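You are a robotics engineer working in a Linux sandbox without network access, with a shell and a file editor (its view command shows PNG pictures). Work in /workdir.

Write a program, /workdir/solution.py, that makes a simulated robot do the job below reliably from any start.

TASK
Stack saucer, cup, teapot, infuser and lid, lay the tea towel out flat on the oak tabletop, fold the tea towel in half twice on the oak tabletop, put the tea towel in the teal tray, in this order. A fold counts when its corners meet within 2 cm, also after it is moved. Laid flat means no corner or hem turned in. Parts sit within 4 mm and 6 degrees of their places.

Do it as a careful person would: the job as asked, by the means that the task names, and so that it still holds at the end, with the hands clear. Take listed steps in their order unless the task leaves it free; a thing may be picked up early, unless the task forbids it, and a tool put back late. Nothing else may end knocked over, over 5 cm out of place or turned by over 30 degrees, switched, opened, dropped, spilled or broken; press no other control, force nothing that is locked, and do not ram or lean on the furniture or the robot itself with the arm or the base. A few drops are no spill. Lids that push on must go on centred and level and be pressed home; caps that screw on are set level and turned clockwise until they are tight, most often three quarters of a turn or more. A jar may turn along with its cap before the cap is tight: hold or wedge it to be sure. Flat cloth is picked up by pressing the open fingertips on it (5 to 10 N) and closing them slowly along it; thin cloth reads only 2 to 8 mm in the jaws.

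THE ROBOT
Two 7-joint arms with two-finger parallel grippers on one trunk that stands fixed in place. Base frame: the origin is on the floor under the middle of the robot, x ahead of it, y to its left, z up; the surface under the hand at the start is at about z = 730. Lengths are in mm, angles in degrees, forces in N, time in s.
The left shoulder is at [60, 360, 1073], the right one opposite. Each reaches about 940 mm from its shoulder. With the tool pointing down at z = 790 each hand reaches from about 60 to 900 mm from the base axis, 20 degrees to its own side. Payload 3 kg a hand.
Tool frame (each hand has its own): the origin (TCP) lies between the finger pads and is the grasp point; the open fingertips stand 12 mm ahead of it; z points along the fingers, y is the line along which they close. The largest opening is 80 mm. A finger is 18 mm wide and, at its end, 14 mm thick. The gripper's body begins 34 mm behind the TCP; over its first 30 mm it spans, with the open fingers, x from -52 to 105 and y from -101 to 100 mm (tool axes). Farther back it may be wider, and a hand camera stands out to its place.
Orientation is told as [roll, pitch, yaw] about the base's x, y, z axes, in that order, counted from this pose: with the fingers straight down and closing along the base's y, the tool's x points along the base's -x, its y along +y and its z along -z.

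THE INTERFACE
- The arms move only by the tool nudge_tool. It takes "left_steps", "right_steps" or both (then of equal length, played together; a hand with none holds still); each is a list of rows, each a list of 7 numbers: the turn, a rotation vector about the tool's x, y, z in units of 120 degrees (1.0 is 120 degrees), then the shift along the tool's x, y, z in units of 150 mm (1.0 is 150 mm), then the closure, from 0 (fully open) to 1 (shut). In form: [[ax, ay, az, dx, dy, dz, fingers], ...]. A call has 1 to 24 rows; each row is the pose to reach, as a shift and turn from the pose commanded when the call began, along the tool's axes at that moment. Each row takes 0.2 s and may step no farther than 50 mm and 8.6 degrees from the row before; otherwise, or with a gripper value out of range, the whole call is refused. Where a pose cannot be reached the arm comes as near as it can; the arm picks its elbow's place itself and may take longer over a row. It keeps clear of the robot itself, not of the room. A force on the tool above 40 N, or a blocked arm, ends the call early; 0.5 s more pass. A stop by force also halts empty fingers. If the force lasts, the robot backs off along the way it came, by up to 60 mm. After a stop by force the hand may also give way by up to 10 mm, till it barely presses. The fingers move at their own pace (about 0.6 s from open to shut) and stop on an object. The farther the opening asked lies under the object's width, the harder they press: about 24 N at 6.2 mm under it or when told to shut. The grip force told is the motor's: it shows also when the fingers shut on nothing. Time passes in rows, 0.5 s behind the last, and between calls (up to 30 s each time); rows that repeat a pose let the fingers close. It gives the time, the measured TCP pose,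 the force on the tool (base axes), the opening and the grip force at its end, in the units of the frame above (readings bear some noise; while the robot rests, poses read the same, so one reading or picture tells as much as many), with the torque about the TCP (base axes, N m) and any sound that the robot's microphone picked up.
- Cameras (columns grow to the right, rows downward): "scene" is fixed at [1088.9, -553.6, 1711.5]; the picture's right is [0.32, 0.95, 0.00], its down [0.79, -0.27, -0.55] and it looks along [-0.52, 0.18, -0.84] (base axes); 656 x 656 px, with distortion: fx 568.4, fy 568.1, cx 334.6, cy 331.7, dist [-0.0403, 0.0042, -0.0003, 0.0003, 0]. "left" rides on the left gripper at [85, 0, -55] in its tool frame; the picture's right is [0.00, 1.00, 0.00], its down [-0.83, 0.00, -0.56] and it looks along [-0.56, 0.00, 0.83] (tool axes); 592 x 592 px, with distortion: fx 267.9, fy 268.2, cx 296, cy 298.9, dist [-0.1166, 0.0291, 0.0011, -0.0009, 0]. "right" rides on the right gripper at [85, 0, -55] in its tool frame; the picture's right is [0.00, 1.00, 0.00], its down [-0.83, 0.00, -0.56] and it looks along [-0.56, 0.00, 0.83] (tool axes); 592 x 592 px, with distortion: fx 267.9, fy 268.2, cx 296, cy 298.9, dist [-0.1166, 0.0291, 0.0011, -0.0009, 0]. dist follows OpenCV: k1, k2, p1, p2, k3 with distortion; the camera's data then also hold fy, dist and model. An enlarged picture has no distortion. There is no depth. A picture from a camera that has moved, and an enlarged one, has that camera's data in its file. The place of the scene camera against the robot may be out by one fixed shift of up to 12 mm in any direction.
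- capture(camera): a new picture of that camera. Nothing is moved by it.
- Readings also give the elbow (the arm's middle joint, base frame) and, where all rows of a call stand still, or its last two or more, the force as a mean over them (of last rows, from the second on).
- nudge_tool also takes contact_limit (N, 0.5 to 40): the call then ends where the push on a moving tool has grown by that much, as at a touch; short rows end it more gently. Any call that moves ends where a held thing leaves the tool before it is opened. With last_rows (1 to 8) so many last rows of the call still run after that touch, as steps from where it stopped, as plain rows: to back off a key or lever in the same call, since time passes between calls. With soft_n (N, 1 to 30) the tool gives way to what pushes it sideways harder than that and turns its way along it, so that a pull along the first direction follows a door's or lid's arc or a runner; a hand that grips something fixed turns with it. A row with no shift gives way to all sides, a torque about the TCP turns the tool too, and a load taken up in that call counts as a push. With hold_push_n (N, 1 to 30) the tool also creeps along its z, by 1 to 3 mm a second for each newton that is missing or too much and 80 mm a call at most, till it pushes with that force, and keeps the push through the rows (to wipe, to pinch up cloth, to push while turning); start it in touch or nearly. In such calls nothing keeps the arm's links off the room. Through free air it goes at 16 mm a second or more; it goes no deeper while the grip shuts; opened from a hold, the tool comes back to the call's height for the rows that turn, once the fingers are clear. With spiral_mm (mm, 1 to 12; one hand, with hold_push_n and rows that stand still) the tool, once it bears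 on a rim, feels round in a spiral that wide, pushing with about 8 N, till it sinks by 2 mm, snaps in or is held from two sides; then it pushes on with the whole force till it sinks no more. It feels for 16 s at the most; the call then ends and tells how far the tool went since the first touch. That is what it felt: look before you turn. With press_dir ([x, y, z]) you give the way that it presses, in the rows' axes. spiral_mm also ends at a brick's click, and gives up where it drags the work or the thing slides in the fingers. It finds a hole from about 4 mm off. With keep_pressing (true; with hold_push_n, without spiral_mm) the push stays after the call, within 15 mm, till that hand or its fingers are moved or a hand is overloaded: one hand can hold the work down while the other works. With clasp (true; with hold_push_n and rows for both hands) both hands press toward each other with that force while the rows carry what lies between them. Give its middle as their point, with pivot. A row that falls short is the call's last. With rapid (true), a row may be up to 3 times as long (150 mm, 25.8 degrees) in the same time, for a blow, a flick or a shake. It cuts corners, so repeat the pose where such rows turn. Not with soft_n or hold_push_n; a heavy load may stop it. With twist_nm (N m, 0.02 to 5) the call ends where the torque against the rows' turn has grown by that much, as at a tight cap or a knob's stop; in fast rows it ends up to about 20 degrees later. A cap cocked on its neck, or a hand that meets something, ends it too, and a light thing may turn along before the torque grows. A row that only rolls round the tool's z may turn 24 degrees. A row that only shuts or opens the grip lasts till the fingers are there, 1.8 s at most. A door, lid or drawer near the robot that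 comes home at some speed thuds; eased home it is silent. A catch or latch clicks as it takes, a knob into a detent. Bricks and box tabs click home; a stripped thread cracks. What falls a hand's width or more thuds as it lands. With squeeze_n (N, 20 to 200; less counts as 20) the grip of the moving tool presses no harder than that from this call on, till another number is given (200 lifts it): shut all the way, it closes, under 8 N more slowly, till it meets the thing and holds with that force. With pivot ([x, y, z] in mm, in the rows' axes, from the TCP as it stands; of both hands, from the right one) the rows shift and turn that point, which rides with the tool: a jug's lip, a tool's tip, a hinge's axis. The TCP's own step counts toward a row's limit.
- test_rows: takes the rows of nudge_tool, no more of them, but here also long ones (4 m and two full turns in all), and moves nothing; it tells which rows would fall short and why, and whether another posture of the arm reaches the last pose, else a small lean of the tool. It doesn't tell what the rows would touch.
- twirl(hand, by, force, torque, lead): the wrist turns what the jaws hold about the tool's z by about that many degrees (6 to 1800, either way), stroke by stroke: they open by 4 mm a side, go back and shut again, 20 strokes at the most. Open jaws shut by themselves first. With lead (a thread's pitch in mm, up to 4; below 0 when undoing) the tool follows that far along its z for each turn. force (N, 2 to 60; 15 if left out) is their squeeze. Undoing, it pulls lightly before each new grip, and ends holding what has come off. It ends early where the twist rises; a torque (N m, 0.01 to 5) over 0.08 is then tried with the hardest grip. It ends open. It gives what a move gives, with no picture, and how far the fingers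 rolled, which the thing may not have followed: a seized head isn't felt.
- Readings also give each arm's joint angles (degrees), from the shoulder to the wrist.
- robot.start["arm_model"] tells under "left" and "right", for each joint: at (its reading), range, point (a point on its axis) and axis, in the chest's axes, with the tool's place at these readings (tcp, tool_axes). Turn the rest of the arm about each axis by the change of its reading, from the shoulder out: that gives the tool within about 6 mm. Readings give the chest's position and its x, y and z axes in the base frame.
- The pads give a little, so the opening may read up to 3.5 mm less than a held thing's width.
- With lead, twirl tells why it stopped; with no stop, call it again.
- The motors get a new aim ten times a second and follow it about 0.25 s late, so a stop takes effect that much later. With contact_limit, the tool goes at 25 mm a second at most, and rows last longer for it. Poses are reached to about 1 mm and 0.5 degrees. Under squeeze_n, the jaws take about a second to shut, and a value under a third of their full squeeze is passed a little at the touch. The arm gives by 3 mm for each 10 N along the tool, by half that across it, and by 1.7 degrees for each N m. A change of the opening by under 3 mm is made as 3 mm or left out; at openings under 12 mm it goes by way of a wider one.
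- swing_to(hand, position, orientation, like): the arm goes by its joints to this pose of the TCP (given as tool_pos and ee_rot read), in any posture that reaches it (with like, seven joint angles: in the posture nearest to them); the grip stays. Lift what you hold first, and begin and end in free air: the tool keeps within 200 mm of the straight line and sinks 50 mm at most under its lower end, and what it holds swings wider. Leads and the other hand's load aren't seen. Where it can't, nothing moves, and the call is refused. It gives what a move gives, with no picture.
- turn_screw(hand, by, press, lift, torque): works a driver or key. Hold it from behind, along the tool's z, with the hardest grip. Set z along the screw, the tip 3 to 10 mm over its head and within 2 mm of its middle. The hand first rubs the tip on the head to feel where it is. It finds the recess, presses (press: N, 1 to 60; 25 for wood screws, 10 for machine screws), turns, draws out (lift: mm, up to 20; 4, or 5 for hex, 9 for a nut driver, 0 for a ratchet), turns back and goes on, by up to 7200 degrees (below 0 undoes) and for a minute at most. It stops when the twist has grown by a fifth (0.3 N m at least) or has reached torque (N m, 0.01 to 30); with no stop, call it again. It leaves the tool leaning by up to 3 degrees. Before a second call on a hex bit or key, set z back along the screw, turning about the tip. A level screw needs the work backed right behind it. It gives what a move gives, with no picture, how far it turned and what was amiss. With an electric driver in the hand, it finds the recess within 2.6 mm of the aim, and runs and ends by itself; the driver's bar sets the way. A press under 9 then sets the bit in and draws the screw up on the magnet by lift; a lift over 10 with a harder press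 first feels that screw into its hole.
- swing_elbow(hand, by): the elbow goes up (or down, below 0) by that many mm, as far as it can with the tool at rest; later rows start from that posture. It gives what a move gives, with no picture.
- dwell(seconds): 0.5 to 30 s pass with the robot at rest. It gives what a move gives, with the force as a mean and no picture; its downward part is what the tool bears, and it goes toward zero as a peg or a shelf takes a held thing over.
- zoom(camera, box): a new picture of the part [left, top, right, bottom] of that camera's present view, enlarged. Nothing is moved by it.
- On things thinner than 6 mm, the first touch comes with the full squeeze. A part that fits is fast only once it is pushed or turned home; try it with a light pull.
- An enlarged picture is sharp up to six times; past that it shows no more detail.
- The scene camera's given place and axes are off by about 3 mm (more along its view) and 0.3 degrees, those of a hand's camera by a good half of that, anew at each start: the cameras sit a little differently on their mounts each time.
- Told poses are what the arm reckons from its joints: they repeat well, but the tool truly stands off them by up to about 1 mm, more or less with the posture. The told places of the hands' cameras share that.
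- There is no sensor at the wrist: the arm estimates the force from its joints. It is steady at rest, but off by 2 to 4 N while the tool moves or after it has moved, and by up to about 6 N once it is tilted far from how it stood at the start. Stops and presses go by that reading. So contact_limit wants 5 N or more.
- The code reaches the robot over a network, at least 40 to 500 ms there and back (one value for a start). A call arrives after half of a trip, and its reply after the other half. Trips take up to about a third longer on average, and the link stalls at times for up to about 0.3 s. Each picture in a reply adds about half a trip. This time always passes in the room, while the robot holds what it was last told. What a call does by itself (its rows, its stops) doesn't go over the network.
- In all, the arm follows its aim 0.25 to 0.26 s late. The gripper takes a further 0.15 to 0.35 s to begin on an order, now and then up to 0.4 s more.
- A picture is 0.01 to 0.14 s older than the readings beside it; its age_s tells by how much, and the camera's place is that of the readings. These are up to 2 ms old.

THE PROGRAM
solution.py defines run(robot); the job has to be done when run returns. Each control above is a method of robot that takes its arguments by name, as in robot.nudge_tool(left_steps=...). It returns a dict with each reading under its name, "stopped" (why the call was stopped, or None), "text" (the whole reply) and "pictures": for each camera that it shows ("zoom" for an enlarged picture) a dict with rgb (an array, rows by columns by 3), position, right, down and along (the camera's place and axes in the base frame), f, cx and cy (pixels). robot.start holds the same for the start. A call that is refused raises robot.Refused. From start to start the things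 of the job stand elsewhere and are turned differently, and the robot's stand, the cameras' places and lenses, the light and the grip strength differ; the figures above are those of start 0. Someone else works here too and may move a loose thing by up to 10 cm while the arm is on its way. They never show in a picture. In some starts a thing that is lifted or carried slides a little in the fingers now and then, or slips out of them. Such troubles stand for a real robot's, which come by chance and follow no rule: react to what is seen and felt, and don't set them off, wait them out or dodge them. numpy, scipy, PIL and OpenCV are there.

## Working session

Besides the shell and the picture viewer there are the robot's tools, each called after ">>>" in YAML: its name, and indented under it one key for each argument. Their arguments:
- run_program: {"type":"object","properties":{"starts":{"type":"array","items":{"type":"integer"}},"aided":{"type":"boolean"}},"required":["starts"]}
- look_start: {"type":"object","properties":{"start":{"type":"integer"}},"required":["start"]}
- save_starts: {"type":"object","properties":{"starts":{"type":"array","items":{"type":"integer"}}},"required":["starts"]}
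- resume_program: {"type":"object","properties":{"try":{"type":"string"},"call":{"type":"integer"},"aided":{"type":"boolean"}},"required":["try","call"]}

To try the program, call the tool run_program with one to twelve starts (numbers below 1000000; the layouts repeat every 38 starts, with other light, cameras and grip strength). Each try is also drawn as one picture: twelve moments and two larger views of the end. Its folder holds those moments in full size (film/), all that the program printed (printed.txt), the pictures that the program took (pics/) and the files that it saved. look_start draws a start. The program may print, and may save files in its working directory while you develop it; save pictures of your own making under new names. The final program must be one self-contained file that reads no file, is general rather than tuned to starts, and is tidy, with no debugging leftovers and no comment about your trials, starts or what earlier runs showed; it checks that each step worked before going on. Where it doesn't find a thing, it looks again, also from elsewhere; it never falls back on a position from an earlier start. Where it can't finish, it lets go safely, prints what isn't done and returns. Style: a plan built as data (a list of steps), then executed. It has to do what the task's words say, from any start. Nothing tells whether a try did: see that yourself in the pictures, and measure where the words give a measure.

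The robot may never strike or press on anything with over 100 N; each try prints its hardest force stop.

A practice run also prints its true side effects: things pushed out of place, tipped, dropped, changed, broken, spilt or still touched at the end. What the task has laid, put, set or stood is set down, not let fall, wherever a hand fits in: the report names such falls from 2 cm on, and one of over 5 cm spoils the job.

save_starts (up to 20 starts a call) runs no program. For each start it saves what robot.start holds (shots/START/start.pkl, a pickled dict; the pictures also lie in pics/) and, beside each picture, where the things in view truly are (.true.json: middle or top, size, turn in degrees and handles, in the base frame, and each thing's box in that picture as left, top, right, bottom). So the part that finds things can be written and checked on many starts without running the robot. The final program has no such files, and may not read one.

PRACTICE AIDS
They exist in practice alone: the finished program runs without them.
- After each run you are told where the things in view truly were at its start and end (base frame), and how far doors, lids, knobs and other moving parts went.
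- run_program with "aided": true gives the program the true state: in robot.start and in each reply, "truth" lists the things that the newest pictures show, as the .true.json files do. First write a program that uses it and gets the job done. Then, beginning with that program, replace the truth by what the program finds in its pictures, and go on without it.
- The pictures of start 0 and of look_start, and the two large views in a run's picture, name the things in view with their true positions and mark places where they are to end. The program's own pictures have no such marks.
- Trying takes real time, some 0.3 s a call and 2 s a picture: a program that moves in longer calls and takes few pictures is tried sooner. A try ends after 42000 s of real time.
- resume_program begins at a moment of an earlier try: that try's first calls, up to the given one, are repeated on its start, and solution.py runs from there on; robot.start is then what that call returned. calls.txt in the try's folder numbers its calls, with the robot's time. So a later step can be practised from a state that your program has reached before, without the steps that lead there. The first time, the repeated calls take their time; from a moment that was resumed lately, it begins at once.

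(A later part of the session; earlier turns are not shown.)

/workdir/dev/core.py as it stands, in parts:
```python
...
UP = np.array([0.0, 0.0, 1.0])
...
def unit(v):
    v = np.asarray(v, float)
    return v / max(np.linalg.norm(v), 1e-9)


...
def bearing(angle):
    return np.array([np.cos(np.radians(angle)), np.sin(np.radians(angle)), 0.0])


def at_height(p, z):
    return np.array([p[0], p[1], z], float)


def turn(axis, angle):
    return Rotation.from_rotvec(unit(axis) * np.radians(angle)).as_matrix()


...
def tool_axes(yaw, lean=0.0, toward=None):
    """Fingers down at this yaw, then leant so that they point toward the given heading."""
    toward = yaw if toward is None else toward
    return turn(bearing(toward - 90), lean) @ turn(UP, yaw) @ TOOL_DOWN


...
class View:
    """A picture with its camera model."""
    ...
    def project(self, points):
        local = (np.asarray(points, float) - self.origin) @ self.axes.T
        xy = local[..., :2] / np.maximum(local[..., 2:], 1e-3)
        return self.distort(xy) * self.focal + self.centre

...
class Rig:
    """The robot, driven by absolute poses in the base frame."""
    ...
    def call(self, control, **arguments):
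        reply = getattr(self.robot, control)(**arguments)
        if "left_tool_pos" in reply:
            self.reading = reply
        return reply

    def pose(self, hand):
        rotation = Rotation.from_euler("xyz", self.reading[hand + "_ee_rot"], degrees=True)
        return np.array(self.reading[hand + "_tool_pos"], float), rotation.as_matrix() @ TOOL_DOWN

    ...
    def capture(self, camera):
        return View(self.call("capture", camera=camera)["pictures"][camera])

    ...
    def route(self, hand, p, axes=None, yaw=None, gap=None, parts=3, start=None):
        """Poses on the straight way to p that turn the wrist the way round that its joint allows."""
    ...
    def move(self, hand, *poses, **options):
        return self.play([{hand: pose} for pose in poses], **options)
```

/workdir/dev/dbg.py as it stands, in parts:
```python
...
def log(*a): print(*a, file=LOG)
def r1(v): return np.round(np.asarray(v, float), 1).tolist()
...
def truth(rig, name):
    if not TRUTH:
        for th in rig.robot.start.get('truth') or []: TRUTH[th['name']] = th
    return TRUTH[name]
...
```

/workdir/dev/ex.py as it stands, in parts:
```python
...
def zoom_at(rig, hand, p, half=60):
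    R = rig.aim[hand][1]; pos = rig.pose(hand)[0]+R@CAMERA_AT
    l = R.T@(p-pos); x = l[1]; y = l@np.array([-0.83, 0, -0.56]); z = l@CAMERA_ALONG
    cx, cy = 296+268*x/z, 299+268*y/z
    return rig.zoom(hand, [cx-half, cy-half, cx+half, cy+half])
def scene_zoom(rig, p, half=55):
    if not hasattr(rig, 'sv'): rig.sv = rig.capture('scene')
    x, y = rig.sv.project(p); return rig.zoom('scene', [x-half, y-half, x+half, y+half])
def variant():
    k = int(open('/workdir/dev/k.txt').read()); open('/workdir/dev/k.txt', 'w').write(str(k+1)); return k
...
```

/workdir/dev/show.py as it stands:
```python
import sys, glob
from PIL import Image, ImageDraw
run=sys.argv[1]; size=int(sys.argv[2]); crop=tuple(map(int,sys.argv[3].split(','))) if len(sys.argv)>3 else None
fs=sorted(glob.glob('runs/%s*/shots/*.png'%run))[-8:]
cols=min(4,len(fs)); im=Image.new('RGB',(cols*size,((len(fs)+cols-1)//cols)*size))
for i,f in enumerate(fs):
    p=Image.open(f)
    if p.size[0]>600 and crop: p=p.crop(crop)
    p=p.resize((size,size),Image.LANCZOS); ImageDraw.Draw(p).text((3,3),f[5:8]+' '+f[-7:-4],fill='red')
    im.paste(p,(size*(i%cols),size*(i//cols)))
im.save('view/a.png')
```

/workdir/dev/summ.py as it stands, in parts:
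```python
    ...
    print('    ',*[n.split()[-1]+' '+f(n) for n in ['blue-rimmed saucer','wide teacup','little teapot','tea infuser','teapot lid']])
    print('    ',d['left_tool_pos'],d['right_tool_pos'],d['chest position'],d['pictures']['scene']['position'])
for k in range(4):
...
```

>>> resume_program:
  try: "028_start19"
  call: 90
  aided: true

```text
start 19: the program ran to its end; ended at 224 s after 19 calls; force stops 0; side effects: none; picture: runs/032_start19/film.png
truly, at the start (base frame, mm): blue-rimmed saucer middle [437.0, 164.0, 741.0], turned -87.0 degrees; wide teacup middle [572.0, 172.0, 759.0], turned 93.0 degrees; little teapot middle [655.0, 253.0, 770.0], turned -87.0 degrees; tea infuser middle [500.0, 291.0, 758.0], turned -87.0 degrees; teapot lid middle [413.0, 285.0, 748.0], turned -87.0 degrees; tea towel middle [628.0, -46.0, 749.0], its own corners [[557.0, -26.0, 731.0], [538.0, -110.0, 731.0], [588.0, -102.0, 775.0], [679.0, 67.0, 731.0]], 23% lying open; oak tabletop top [611.0, -50.0, 730.0], turned -90.0 degrees; basket top [524.0, -347.0, 734.0], turned -95.0 degrees; teal tray middle [524.0, -347.0, 747.0], turned -95.0 degrees; wooden tea tray middle [539.0, 218.0, 737.0], turned -87.0 degrees; lock cover middle [830.0, -228.0, 623.0], turned -90.0 degrees; lock case middle [790.0, -50.0, 615.0], turned -90.0 degrees; cover board middle [790.0, -288.0, 607.0], turned -90.0 degrees
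truly, at the end (base frame, mm): blue-rimmed saucer middle [437.0, 164.0, 741.0], turned -87.0 degrees; wide teacup middle [572.0, 172.0, 759.0], turned 93.0 degrees; little teapot middle [655.0, 253.0, 770.0], turned -87.0 degrees; tea infuser middle [500.0, 291.0, 758.0], turned -87.0 degrees; teapot lid middle [413.0, 285.0, 748.0], turned -87.0 degrees; tea towel middle [530.0, -340.0, 740.0], its own corners [[635.0, -284.0, 744.0], [632.0, -290.0, 742.0], [629.0, -284.0, 735.0], [597.0, -291.0, 736.0]], 25% lying open; oak tabletop top [611.0, -50.0, 730.0], turned -90.0 degrees; basket top [524.0, -347.0, 734.0], turned -95.0 degrees; wooden tea tray middle [539.0, 218.0, 737.0], turned -87.0 degrees; teal tray middle [524.0, -347.0, 747.0], turned -95.0 degrees; lock case middle [790.0, -50.0, 615.0], turned -90.0 degrees
truly, parts that move: coffee mill drawer slides from 0 (shut) to 70 (open) mm: -0 at the start, -0 to -0 on the way, -0 at the end
```

```bash
cd /workdir; grep -E 'STOP|short' runs/032*/log.txt | cut -c1-200; python dev/show.py 032 440
```

```text
(no output)
```

View /workdir/view/a.png

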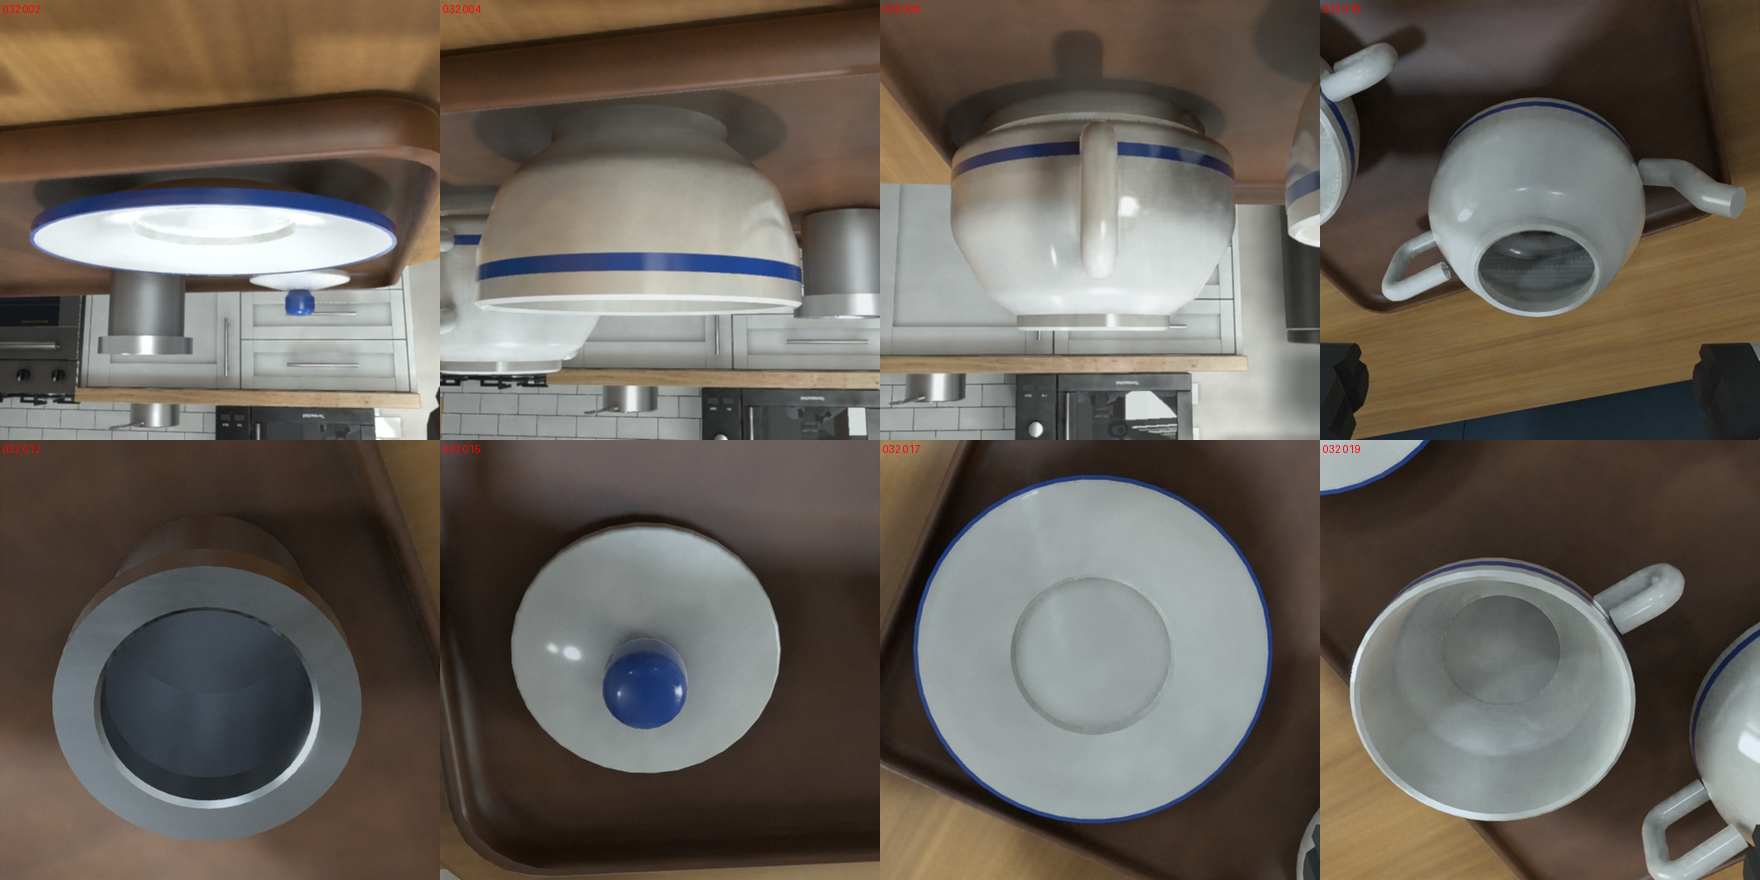

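```bash
cd /workdir; cat > dev/ld.py <<'EOF'
import sys, pickle, glob; sys.path.insert(0,'/workdir/dev')
from core import *
def shot(run, n):
    f=glob.glob('/workdir/runs/%s*/shots/%03d.pkl'%(run,n))[0]; d=pickle.load(open(f,'rb'))
    pic=dict(d['pic'], rgb=cv2.imread(f[:-3]+'png')[...,::-1].copy()); return View(pic), d
def sample(view, P):
    px=view.project(P).astype(np.float32); return cv2.remap(view.rgb, px[...,0], px[...,1], cv2.INTER_LINEAR)
EOF
cat > dev/p4.py <<'EOF'
from ld import *
out=[]
for n,c,half,H in [(4,(572,172),60,85),(6,(655,253),60,85),(2,(500,291),35,85),(2,(413,285),35,85)]:
    v,d=shot('032',n); c=np.array([*c,734.]); a=unit(at_height(c-v.origin,0)); s=np.cross(a,UP); k=6
    X,Z=np.meshgrid(np.arange(-half,half,1/k),np.arange(H-6,-6,-1/k))
    im=sample(v,c+X[...,None]*s+Z[...,None]*UP).copy()
    for x in range(-half//10*10,half,10): 
        for z in range(0,H,10): cv2.drawMarker(im,(int((x+half)*k),int((H-6-z)*k)),(255,0,0),cv2.MARKER_CROSS,9 if x else 15)
    print(n, v.origin, v.rgb.shape); out.append(im)
cv2.imwrite('/workdir/view/a.png',np.vstack([np.hstack(out[:2]),np.hstack(out[2:]+[np.zeros((510,600,3),np.uint8)])])[...,::-1])
EOF
cd dev; python p4.py
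```

```text
4 [536.6 -20.3 795. ] (592, 592, 3)
6 [673.8  28.6 808.5] (592, 592, 3)
2 [402.4 -25.8 787.6] (592, 592, 3)
2 [402.4 -25.8 787.6] (592, 592, 3)
```

View /workdir/view/a.png

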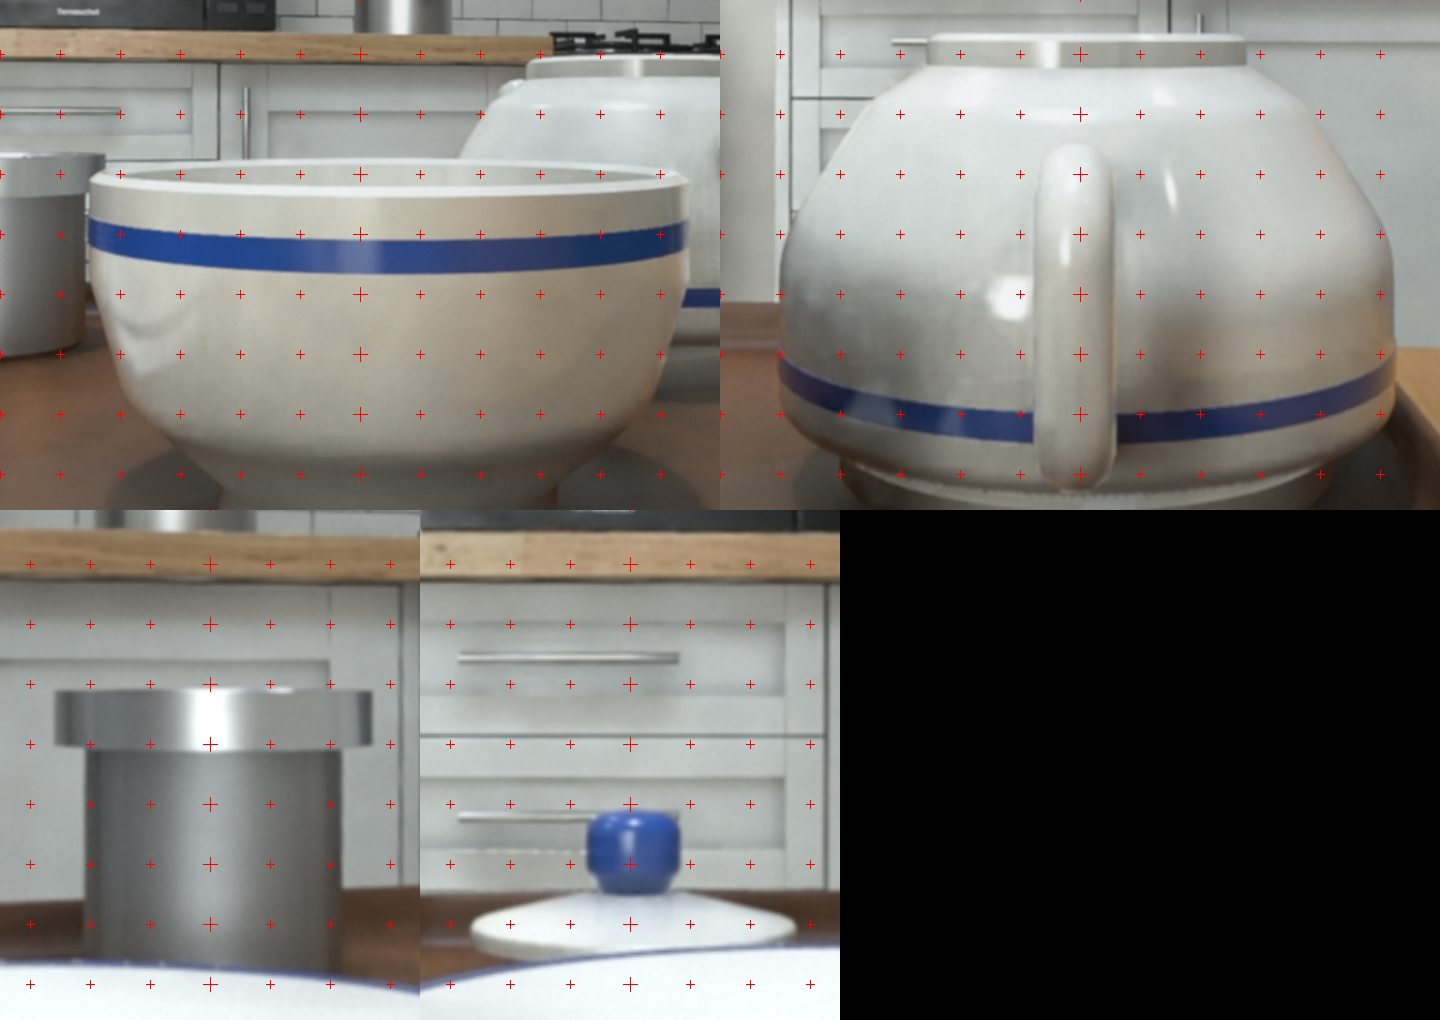

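```bash
cd /workdir
cat >> dev/ld.py <<'EOF'
import json
def start(n):
    s=pickle.load(open('/workdir/shots/%d/start.pkl'%n,'rb')); T={}
    for c in ('scene','left','right'):
        d=json.load(open('/workdir/shots/%d/pics/000_%s.true.json'%(n,c)))
        for t in (d if isinstance(d,list) else d['things']): T[t['name']]=t
    return s,T
def save(im,name='a'): cv2.imwrite('/workdir/view/%s.png'%name,np.ascontiguousarray(im)[...,::-1])
def tile(ims,cols):
    ims=list(ims); ims+=[np.zeros_like(ims[0])]*(-len(ims)%cols)
    return np.vstack([np.hstack(ims[i:i+cols]) for i in range(0,len(ims),cols)])
EOF
cat > dev/p5.py <<'EOF'
from ld import *
out=[]
for n in range(38):
    s,T=start(n); t=T['oak tabletop']; a=t['yaw']+90; c=np.array(t['top'])
    if n<38: print(n, c[:2].astype(int), int(a), np.array(s['left_tool_pos']).astype(int), np.array(s['left_ee_rot']).astype(int), np.array(s['right_tool_pos']).astype(int), np.array(s['right_ee_rot']).astype(int)) if n in (0,1,2,3,7,9,10,12,26,32) else None
    U,V=np.meshgrid(np.arange(400,-400,-5.),np.arange(550,-550,-5.),indexing='ij')
    im=sample(View(s['pictures']['scene']),c+U[...,None]*bearing(a)+V[...,None]*bearing(a+90)).copy()
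    cv2.putText(im,str(n),(2,14),0,0.5,(255,0,0),2); out.append(im)
save(tile(out,7))
EOF
cd dev; python p5.py
```

```text
0 [ 561 -400] 0 [ 639  -26 1030] [0 0 0] [ 450 -512 1078] [0 0 0]
1 [711 -50] 0 [ 571  310 1012] [0 0 0] [ 493 -173 1044] [0 0 0]
2 [644  78] 45 [ 586  373 1020] [0 0 0] [ 406  -55 1071] [0 0 0]
3 [611 -50] 0 [ 558  257 1048] [0 0 0] [ 507 -185  982] [0 0 0]
7 [661   0] 0 [ 521  377 1026] [0 0 0] [ 545 -100 1038] [0 0 0]
9 [680  43] 45 [ 455  279 1033] [0 0 0] [ 608 -152  975] [0 0 0]
10 [644 149] 45 [ 468  434 1015] [0 0 0] [ 482  -56 1038] [0 0 0]
12 [680 114] 45 [ 527  348 1038] [0 0 0] [583 -99 990] [0 0 0]
26 [511 -50] 0 [ 540  231 1028] [0 0 0] [ 590 -240  976] [0 0 0]
32 [ 511 -350] 0 [ 485   -5 1036] [0 0 0] [ 461 -483 1009] [0 0 0]
```

View /workdir/view/a.png

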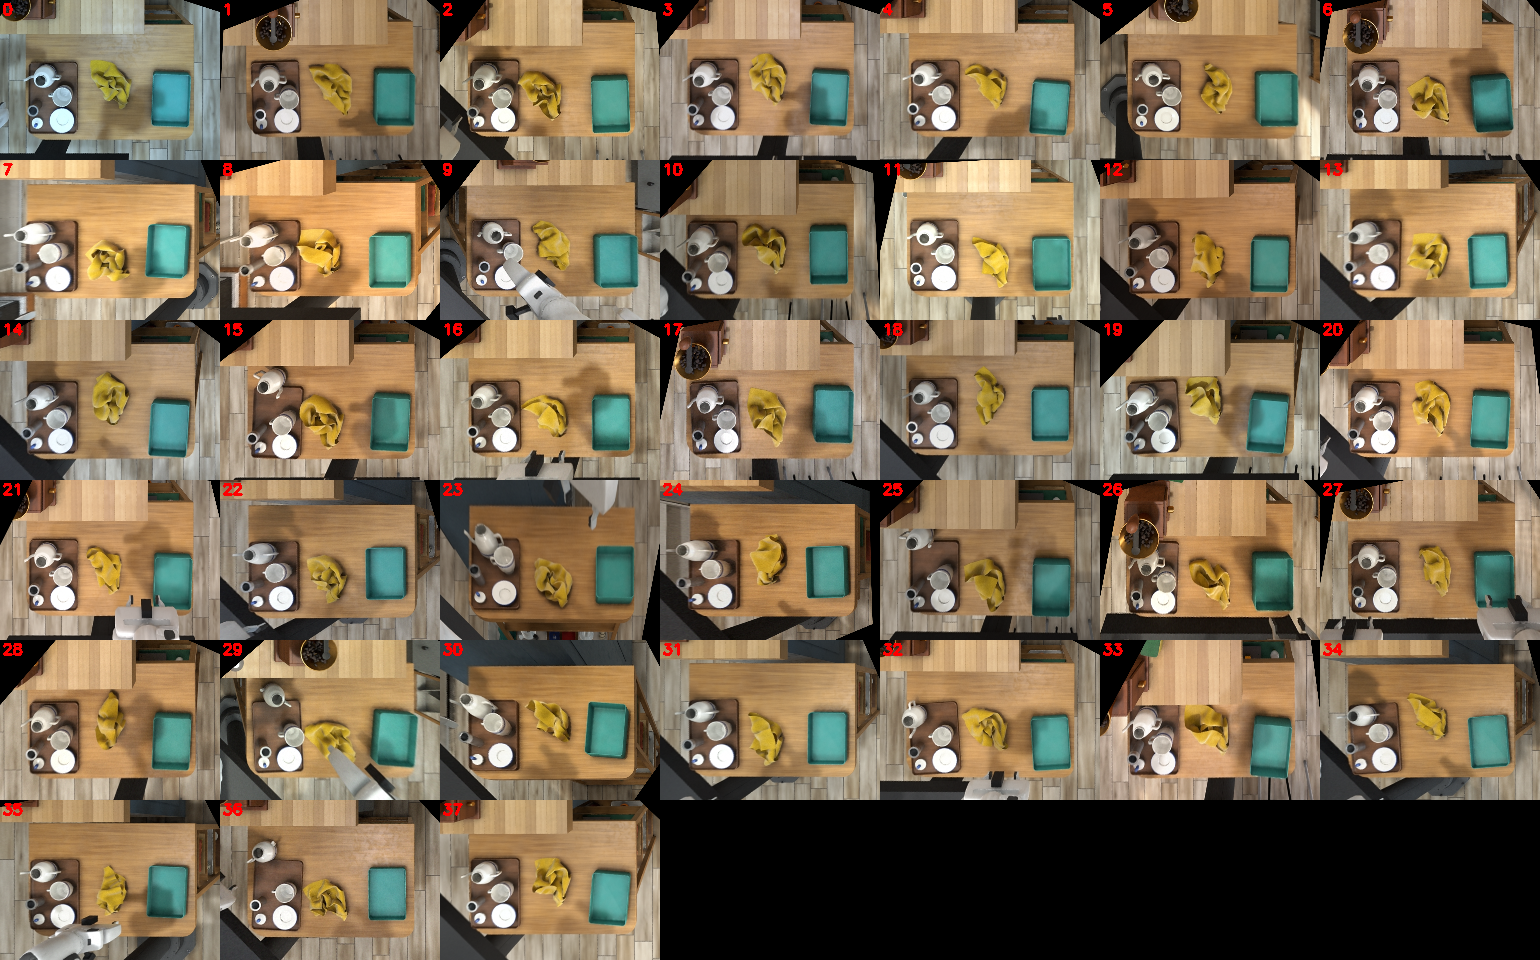

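```bash
cd /workdir; cat > dev/p6.py <<'EOF'
from ld import *
import collections
S=collections.defaultdict(list)
def chroma(c): c=np.log(np.asarray(c,float)+4); return np.stack([c[...,0]-c[...,1],c[...,1]-c[...,2],c[...,1]],-1)
for n in range(40):
    s,T=start(n); t=T['oak tabletop']; a=t['yaw']+90; c=np.array(t['top']); u,v=bearing(a),bearing(a+90)
    g=np.random.RandomState(0).uniform(-1,1,(1,200,2))
    def patch(p,ru,rv): return p+g[...,:1]*ru*u+g[...,1:]*rv*v
    for cam in ('scene','left','right'):
        V=View(s['pictures'][cam]); R={}
        for k,P in dict(oak=patch(c-v*185-u*100,10,130),towel=patch(np.array(T['tea towel']['centre']),40,30),teal=patch(np.array(T['basket']['top']),70,50),floor=patch(c-u*320-v*100,25,250),saucer=patch(np.array(T['blue-rimmed saucer']['centre']),30,30),brown=patch(np.array(T['wooden tea tray']['centre'])+u*120-v*80,25,20)).items():
            px=V.project(P)
            if px.min()<5 or px[...,0].max()>V.rgb.shape[1]-5 or px[...,1].max()>(650 if cam=='scene' else 380): continue
            R[k]=np.median(chroma(sample(V,P)[0]),0); S[k,cam=='scene'].append(R[k])
        if 'oak' in R:
            for k in R: S[k+'-oak',cam=='scene'].append(R[k]-R['oak'])
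for k in sorted(S): 
    if k[0]!='oak-oak': print(k,len(S[k]),*[np.round(np.percentile(np.array(S[k])[:,i],[0,10,50,90,100]),2) for i in range(3)])
EOF
cd dev; python p6.py
```

```text
('brown', False) 66 [0.04 0.17 0.29 0.36 0.39] [0.04 0.11 0.23 0.33 0.36] [4.3  4.4  4.68 4.85 5.27]
('brown', True) 40 [0.11 0.26 0.31 0.36 0.41] [0.11 0.22 0.28 0.32 0.36] [4.26 4.38 4.53 4.64 4.83]
('brown-oak', False) 38 [-0.06 -0.02  0.06  0.13  0.16] [-0.36 -0.32 -0.14 -0.02  0.05] [-0.57 -0.51 -0.26 -0.11 -0.07]
('brown-oak', True) 40 [0.03 0.07 0.12 0.87 0.97] [-0.24 -0.17 -0.05  0.2   0.24] [-0.68 -0.58 -0.45 -0.21 -0.15]
('floor', False) 9 [0.07 0.07 0.09 0.13 0.14] [0.11 0.12 0.14 0.21 0.21] [4.66 4.69 4.85 4.97 5.05]
('floor', True) 40 [-0.08  0.02  0.07  0.14  0.37] [-0.02  0.05  0.12  0.18  0.6 ] [3.14 4.31 4.93 5.11 5.22]
('floor-oak', False) 9 [-0.18 -0.17 -0.16 -0.15 -0.15] [-0.31 -0.3  -0.28 -0.25 -0.24] [-0.25 -0.25 -0.1   0.04  0.07]
('floor-oak', True) 40 [-0.22 -0.16 -0.1   0.62  0.78] [-0.38 -0.33 -0.17  0.04  0.13] [-1.64 -0.66 -0.03  0.23  0.31]
('oak', False) 50 [0.14 0.19 0.23 0.28 0.31] [0.24 0.31 0.43 0.49 0.52] [4.41 4.66 4.95 5.09 5.31]
('oak', True) 40 [-0.63 -0.58  0.19  0.25  0.29] [0.02 0.08 0.3  0.45 0.5 ] [4.64 4.73 4.95 5.11 5.18]
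('saucer', False) 38 [-0.07 -0.01  0.    0.02  0.03] [-0.03  0.    0.01  0.04  0.07] [5.27 5.41 5.53 5.56 5.56]
('saucer', True) 40 [-0.16 -0.01  0.    0.02  0.04] [-0.02 -0.    0.01  0.04  0.06] [5.32 5.43 5.53 5.56 5.56]
('saucer-oak', False) 21 [-0.28 -0.27 -0.24 -0.19 -0.18] [-0.47 -0.46 -0.41 -0.38 -0.36] [0.4  0.5  0.54 0.74 0.89]
('saucer-oak', True) 40 [-0.29 -0.24 -0.18  0.57  0.63] [-0.44 -0.42 -0.28 -0.06 -0.02] [0.35 0.44 0.54 0.78 0.88]
('teal', False) 30 [-0.72 -0.71 -0.67 -0.62 -0.58] [0.   0.02 0.07 0.09 0.14] [4.66 4.97 5.08 5.28 5.4 ]
('teal', True) 40 [-0.82 -0.69 -0.63 -0.57 -0.53] [-0.09  0.    0.05  0.09  0.13] [4.73 4.91 5.12 5.22 5.36]
('teal-oak', False) 30 [-0.98 -0.96 -0.92 -0.84 -0.79] [-0.44 -0.42 -0.36 -0.29 -0.2 ] [-0.01  0.06  0.12  0.51  0.58]
('teal-oak', True) 40 [-0.96 -0.88 -0.83 -0.06 -0.01] [-0.42 -0.38 -0.28 -0.04 -0.01] [-0.03  0.04  0.11  0.4   0.45]
('towel', False) 66 [0.11 0.17 0.21 0.24 0.29] [0.77 0.89 1.11 1.31 1.38] [4.58 4.87 5.04 5.2  5.37]
('towel', True) 40 [0.04 0.17 0.22 0.28 0.28] [0.85 0.95 1.07 1.29 1.35] [4.45 4.71 4.98 5.19 5.38]
('towel-oak', False) 50 [-0.1  -0.06 -0.03  0.03  0.04] [0.32 0.48 0.72 0.91 1.06] [-0.25 -0.05  0.1   0.34  0.66]
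('towel-oak', True) 40 [-0.06 -0.02  0.03  0.76  0.85] [0.35 0.58 0.8  1.1  1.24] [-0.66 -0.29  0.04  0.28  0.44]
```

```bash
cd /workdir; cat > dev/p7.py <<'EOF'
from ld import *
out=[]
for n,c,ang,half,H in [(10,(655,253),93,95,85),(19,(573,158),93,95,85)]:
    v,d=shot('032',n); c=np.array([*c,734.]); s=bearing(ang); k=4
    X,Z=np.meshgrid(np.arange(-half,half,1/k),np.arange(H-6,-6,-1/k))
    im=sample(v,c+X[...,None]*s+Z[...,None]*UP).copy()
    for x in range(-90,half,10): 
        for z in range(0,H,10): cv2.drawMarker(im,(int((x+half)*k),int((H-6-z)*k)),(255,0,0),cv2.MARKER_CROSS,5 if x else 13)
    out.append(im)
o2=[]
for n,c,z in [(10,(655,253),806),(19,(573,158),784),(17,(437,164),742),(12,(500,291),783)]:
    v,d=shot('032',n); c=np.array([*c,z]); k=3.8
    X,Y=np.meshgrid((np.arange(380)-190)/k,(np.arange(380)-190)/k)
    im=sample(v,c+X[...,None]*bearing(0)+Y[...,None]*bearing(-90)).copy()
    for x in range(-40,50,10):
        for y in range(-40,50,10): cv2.drawMarker(im,(int(190+x*k),int(190+y*k)),(255,0,0),cv2.MARKER_CROSS,5 if x or y else 13)
    o2.append(im)
save(np.vstack([np.hstack(out),np.hstack(o2)]))
EOF
cd dev; python p7.py
```

```text
(no output)
```

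View /workdir/view/a.png

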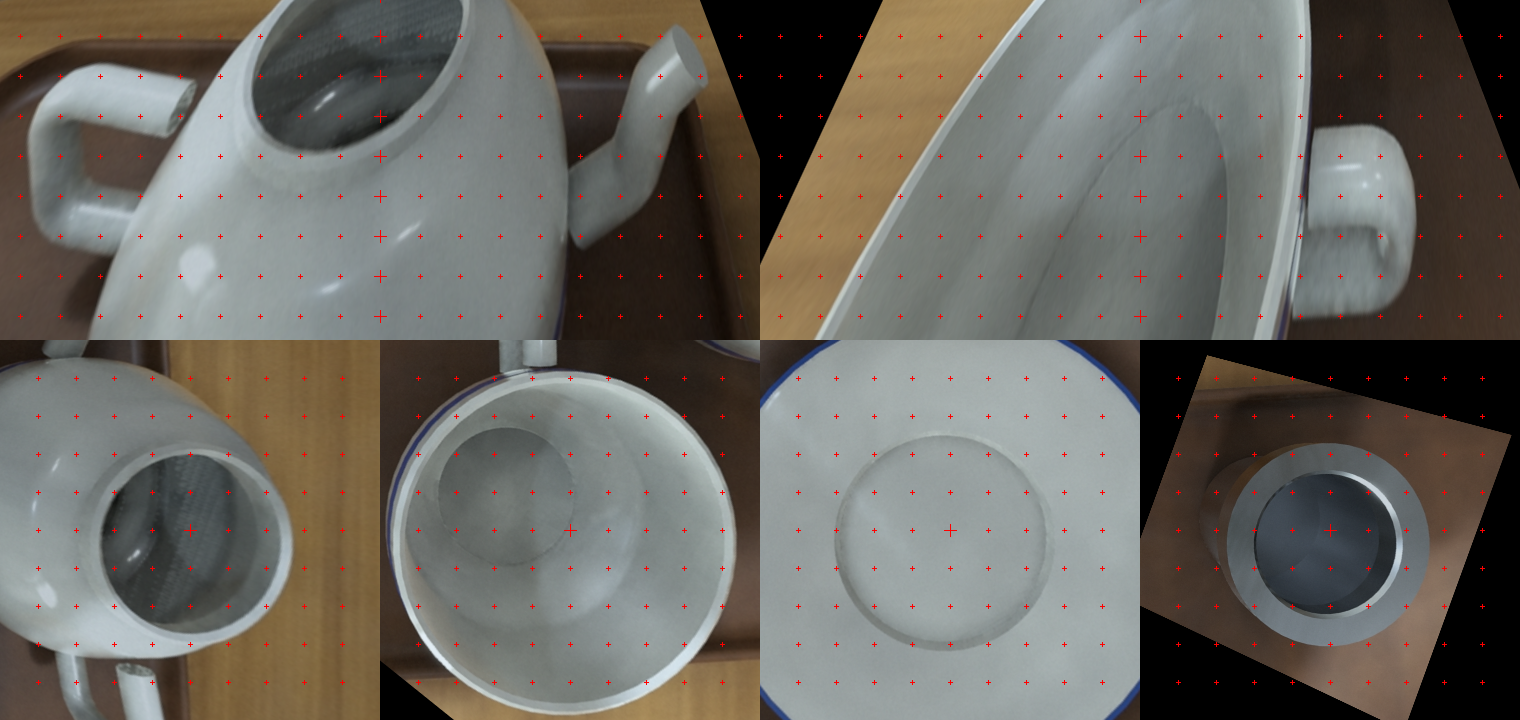

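```bash
cd /workdir; cat > dev/e14.py <<'EOF'
def axis_of(rig, name):
    t = truth(rig, name); c = np.array(t['centre']); c[2] = t['foot_top_z'][0]
    if 'cup' in name: c -= 14*bearing(t['yaw'])
    return c
def say(rig, *names):
    log('   >', *['%s %s yaw %s tilt %s z %s;' % (n.split()[-1], r1(axis_of(rig, n)[:2]), truth(rig, n)['yaw'], truth(rig, n)['tilt'], truth(rig, n)['foot_top_z']) for n in names])
def peek(rig, hand, p, half):
    return zoom_at(rig, hand, p, half)
def run(robot):
    rig = Rig(robot); k = variant(); H = 'left'
    S, C, P, I, Ld = 'blue-rimmed saucer', 'wide teacup', 'little teapot', 'tea infuser', 'teapot lid'
    rig.move('right', *rig.route('right', np.array([400., -450, 1080]), tool_axes(0)))
    def transfer(name, under, off, yaw, spin, gap, z_seat, z_carry, r, rel=None, touch=False):
        a = axis_of(rig, name); R = tool_axes(yaw); g = a+bearing(yaw+90)*off[0]+bearing(yaw)*off[1]+UP*off[2]
        hov = at_height(a+bearing(yaw)*40, 900)
        rig.move(H, *rig.route(H, hov, R, gap=80)); peek(rig, H, a+UP*off[2], r*1.9+30)
        rig.move(H, (at_height(g, 900), R, gap), (g+UP*(12 if touch else 25),))
        rig.move(H, (g-UP*(6 if touch else 0),), step=8, contact_limit=5)
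        if touch: rig.move(H, (rig.pose(H)[0]+UP*2.5,))
        g = rig.aim[H][0]
        rig.move(H, (None, None, 0)); rig.move(H, (g+UP*20,), step=10); rig.capture(H); say(rig, name)
        b = axis_of(rig, under); R2 = tool_axes(yaw+spin); q = at_height(b+turn(UP, spin)@(g-a), z_seat+g[2]-a[2])
        rig.move(H, (at_height(g, z_carry+g[2]-a[2]),), (at_height(q+bearing(yaw+spin)*60, z_carry+g[2]-a[2]+30), R2), step=25); rig.capture(H); say(rig, name)
        rig.move(H, (at_height(q, z_carry+g[2]-a[2]),), (q+UP*16,), step=20)
        rig.move(H, (q-UP*12,), step=4, contact_limit=5); rig.capture(H); say(rig, name, under)
        rig.move(H, (None, None, gap)); rig.move(H, (rig.aim[H][0]+UP*40,), (at_height(b+bearing(yaw+spin)*20, rig.aim[H][0][2]+110), None, 80), step=25)
        peek(rig, H, at_height(b, z_seat+off[2]), r*1.9+30); say(rig, name, under)
    transfer(C, S, (-43.3, 0, 42), 3, -90, 26, 742, 770, 45)
    if k == 0: transfer(P, C, (0, 0, 77), -87, 0+90-180, 62, 784, 810, 50, touch=True)
    if k == 1: transfer(P, C, (0, 68, 55), -87, -90, 40, 784, 810, 50)
    if k == 2: transfer(P, C, (25.5, 0, 77), 3, -90, 12, 784, 810, 50, touch=True)
    transfer(I, P, (0, 0, 50), -90, 0, 72, 817, 875, 27)
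    transfer(Ld, I, (0, 0, 29), -90, 0, 40, 860, 885, 27)
    scene_zoom(rig, at_height(axis_of(rig, S), 800), 60); say(rig, S, C, P, I, Ld)
EOF
sed -i 's/transfer(C, S, (-43.3, 0, 42), 3, -90,/transfer(C, S, (-43.3, 0, 42), 3, -90,/; s/(0, 0, 77), -87, 0+90-180/(0, 0, 77), 3-90, 90/; s/(0, 68, 55), -87, -90/(0, 68, 55), -87, 90/; s/(25.5, 0, 77), 3, -90/(25.5, 0, 77), -87, 90/' dev/e14.py
echo 0 > dev/k.txt; cat dev/core.py dev/dbg.py dev/ex.py dev/e14.py > solution.py
```

```text
(no output)
```

>>> run_program:
  starts: [3,6,19]
  aided: true

```text
start 3: the program ran to its end; ended at 84 s after 63 calls; force stops 0; side effects: ts infuser is still touched; picture: runs/033_start3/film.png
truly, at the start (base frame, mm): blue-rimmed saucer middle [435.0, 180.0, 741.0], turned -90.0 degrees; wide teacup middle [570.0, 180.0, 759.0], turned 90.0 degrees; little teapot middle [658.0, 257.0, 770.0], turned -90.0 degrees; tea infuser middle [505.0, 303.0, 758.0], turned -90.0 degrees; teapot lid middle [418.0, 303.0, 748.0], turned -90.0 degrees; tea towel middle [617.0, -49.0, 748.0], its own corners [[552.0, -31.0, 731.0], [529.0, -118.0, 742.0], [539.0, -50.0, 770.0], [708.0, 47.0, 731.0]], 29% lying open; oak tabletop top [611.0, -50.0, 730.0], turned -90.0 degrees; basket top [537.0, -345.0, 734.0], turned -93.0 degrees; teal tray middle [537.0, -345.0, 747.0], turned -93.0 degrees; wooden tea tray middle [540.0, 228.0, 737.0], turned -90.0 degrees
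truly, at the end (base frame, mm): blue-rimmed saucer middle [435.0, 180.0, 741.0], turned -90.0 degrees; wide teacup middle [445.0, 179.0, 765.0], turned 0.0 degrees; little teapot middle [438.0, 181.0, 823.0], turned 3.0 degrees; tea infuser middle [438.0, 161.0, 954.0], turned -89.0 degrees; teapot lid middle [484.0, 304.0, 748.0], turned -89.0 degrees; tea towel middle [617.0, -49.0, 748.0], its own corners [[552.0, -31.0, 731.0], [529.0, -118.0, 742.0], [539.0, -50.0, 770.0], [708.0, 47.0, 731.0]], 29% lying open; oak tabletop top [611.0, -50.0, 730.0], turned -90.0 degrees; basket top [537.0, -345.0, 734.0], turned -93.0 degrees; wooden tea tray middle [540.0, 228.0, 737.0], turned -90.0 degrees; teal tray middle [537.0, -345.0, 747.0], turned -93.0 degrees
truly, parts that move: coffee mill drawer slides from 0 (shut) to 70 (open) mm: -0 at the start, -0 to -0 on the way, -0 at the end

start 6: the program ran to its end; ended at 77 s after 64 calls; force stops 0; side effects: none; picture: runs/033_start6/film.png
truly, at the start (base frame, mm): blue-rimmed saucer middle [434.0, 172.0, 741.0], turned -89.0 degrees; wide teacup middle [569.0, 175.0, 759.0], turned 91.0 degrees; little teapot middle [655.0, 253.0, 770.0], turned -89.0 degrees; tea infuser middle [501.0, 297.0, 758.0], turned -89.0 degrees; teapot lid middle [414.0, 295.0, 748.0], turned -89.0 degrees; tea towel middle [521.0, -57.0, 752.0], its own corners [[472.0, -55.0, 740.0], [448.0, -132.0, 733.0], [526.0, -87.0, 789.0], [573.0, 68.0, 731.0]], 25% lying open; oak tabletop top [611.0, -50.0, 730.0], turned -90.0 degrees; basket top [524.0, -345.0, 734.0], turned -85.0 degrees; wooden tea tray middle [538.0, 223.0, 737.0], turned -89.0 degrees; teal tray middle [524.0, -345.0, 747.0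], turned -85.0 degrees; pepper mill middle [1000.0, 460.0, 960.0], turned 0.0 degrees
truly, at the end (base frame, mm): blue-rimmed saucer middle [434.0, 172.0, 741.0], turned -89.0 degrees; wide teacup middle [447.0, 174.0, 764.0], turned 3.0 degrees; little teapot middle [432.0, 175.0, 817.0], turned 4.0 degrees; tea infuser middle [432.0, 174.0, 837.0], turned -89.0 degrees; teapot lid middle [432.0, 173.0, 869.0], turned -89.0 degrees; tea towel middle [521.0, -57.0, 752.0], its own corners [[472.0, -55.0, 740.0], [448.0, -132.0, 733.0], [526.0, -87.0, 789.0], [573.0, 68.0, 731.0]], 25% lying open; oak tabletop top [611.0, -50.0, 730.0], turned -90.0 degrees; basket top [524.0, -345.0, 734.0], turned -85.0 degrees; wooden tea tray middle [538.0, 222.0, 737.0], turned -89.0 degrees; teal tray middle [524.0, -345.0, 747.0], turned -85.0 degrees
truly, parts that move: coffee mill drawer slides from 0 (shut) to 70 (open) mm: -0 at the start, -0 to -0 on the way, -0 at the end

start 19: the program ran to its end; ended at 72 s after 64 calls; force stops 0; side effects: none; picture: runs/033_start19/film.png
truly, at the start (base frame, mm): blue-rimmed saucer middle [437.0, 164.0, 741.0], turned -87.0 degrees; wide teacup middle [572.0, 172.0, 759.0], turned 93.0 degrees; little teapot middle [655.0, 253.0, 770.0], turned -87.0 degrees; tea infuser middle [500.0, 291.0, 758.0], turned -87.0 degrees; teapot lid middle [413.0, 285.0, 748.0], turned -87.0 degrees; tea towel middle [628.0, -46.0, 749.0], its own corners [[557.0, -26.0, 731.0], [538.0, -110.0, 731.0], [588.0, -102.0, 775.0], [679.0, 67.0, 731.0]], 23% lying open; oak tabletop top [611.0, -50.0, 730.0], turned -90.0 degrees; basket top [524.0, -347.0, 734.0], turned -95.0 degrees; teal tray middle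 [524.0, -347.0, 747.0], turned -95.0 degrees; wooden tea tray middle [539.0, 218.0, 737.0], turned -87.0 degrees; lock cover middle [830.0, -228.0, 623.0], turned -90.0 degrees; lock case middle [790.0, -50.0, 615.0], turned -90.0 degrees; cover board middle [790.0, -288.0, 607.0], turned -90.0 degrees
truly, at the end (base frame, mm): blue-rimmed saucer middle [437.0, 164.0, 741.0], turned -86.0 degrees; wide teacup middle [442.0, 165.0, 765.0], turned 5.0 degrees; little teapot middle [435.0, 164.0, 819.0], turned 5.0 degrees; tea infuser middle [437.0, 164.0, 840.0], turned -81.0 degrees; teapot lid middle [440.0, 164.0, 871.0], turned -86.0 degrees; tea towel middle [628.0, -46.0, 749.0], its own corners [[557.0, -26.0, 731.0], [538.0, -110.0, 731.0], [588.0, -102.0, 775.0], [679.0, 67.0, 731.0]], 23% lying open; oak tabletop top [611.0, -50.0, 730.0], turned -90.0 degrees; basket top [524.0, -347.0, 734.0], turned -95.0 degrees; wooden tea tray middle [539.0, 218.0, 737.0], turned -87.0 degrees; teal tray middle [524.0, -347.0, 747.0], turned -95.0 degrees
truly, parts that move: coffee mill drawer slides from 0 (shut) to 70 (open) mm: -0 at the start, -0 to -0 on the way, -0 at the end
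```

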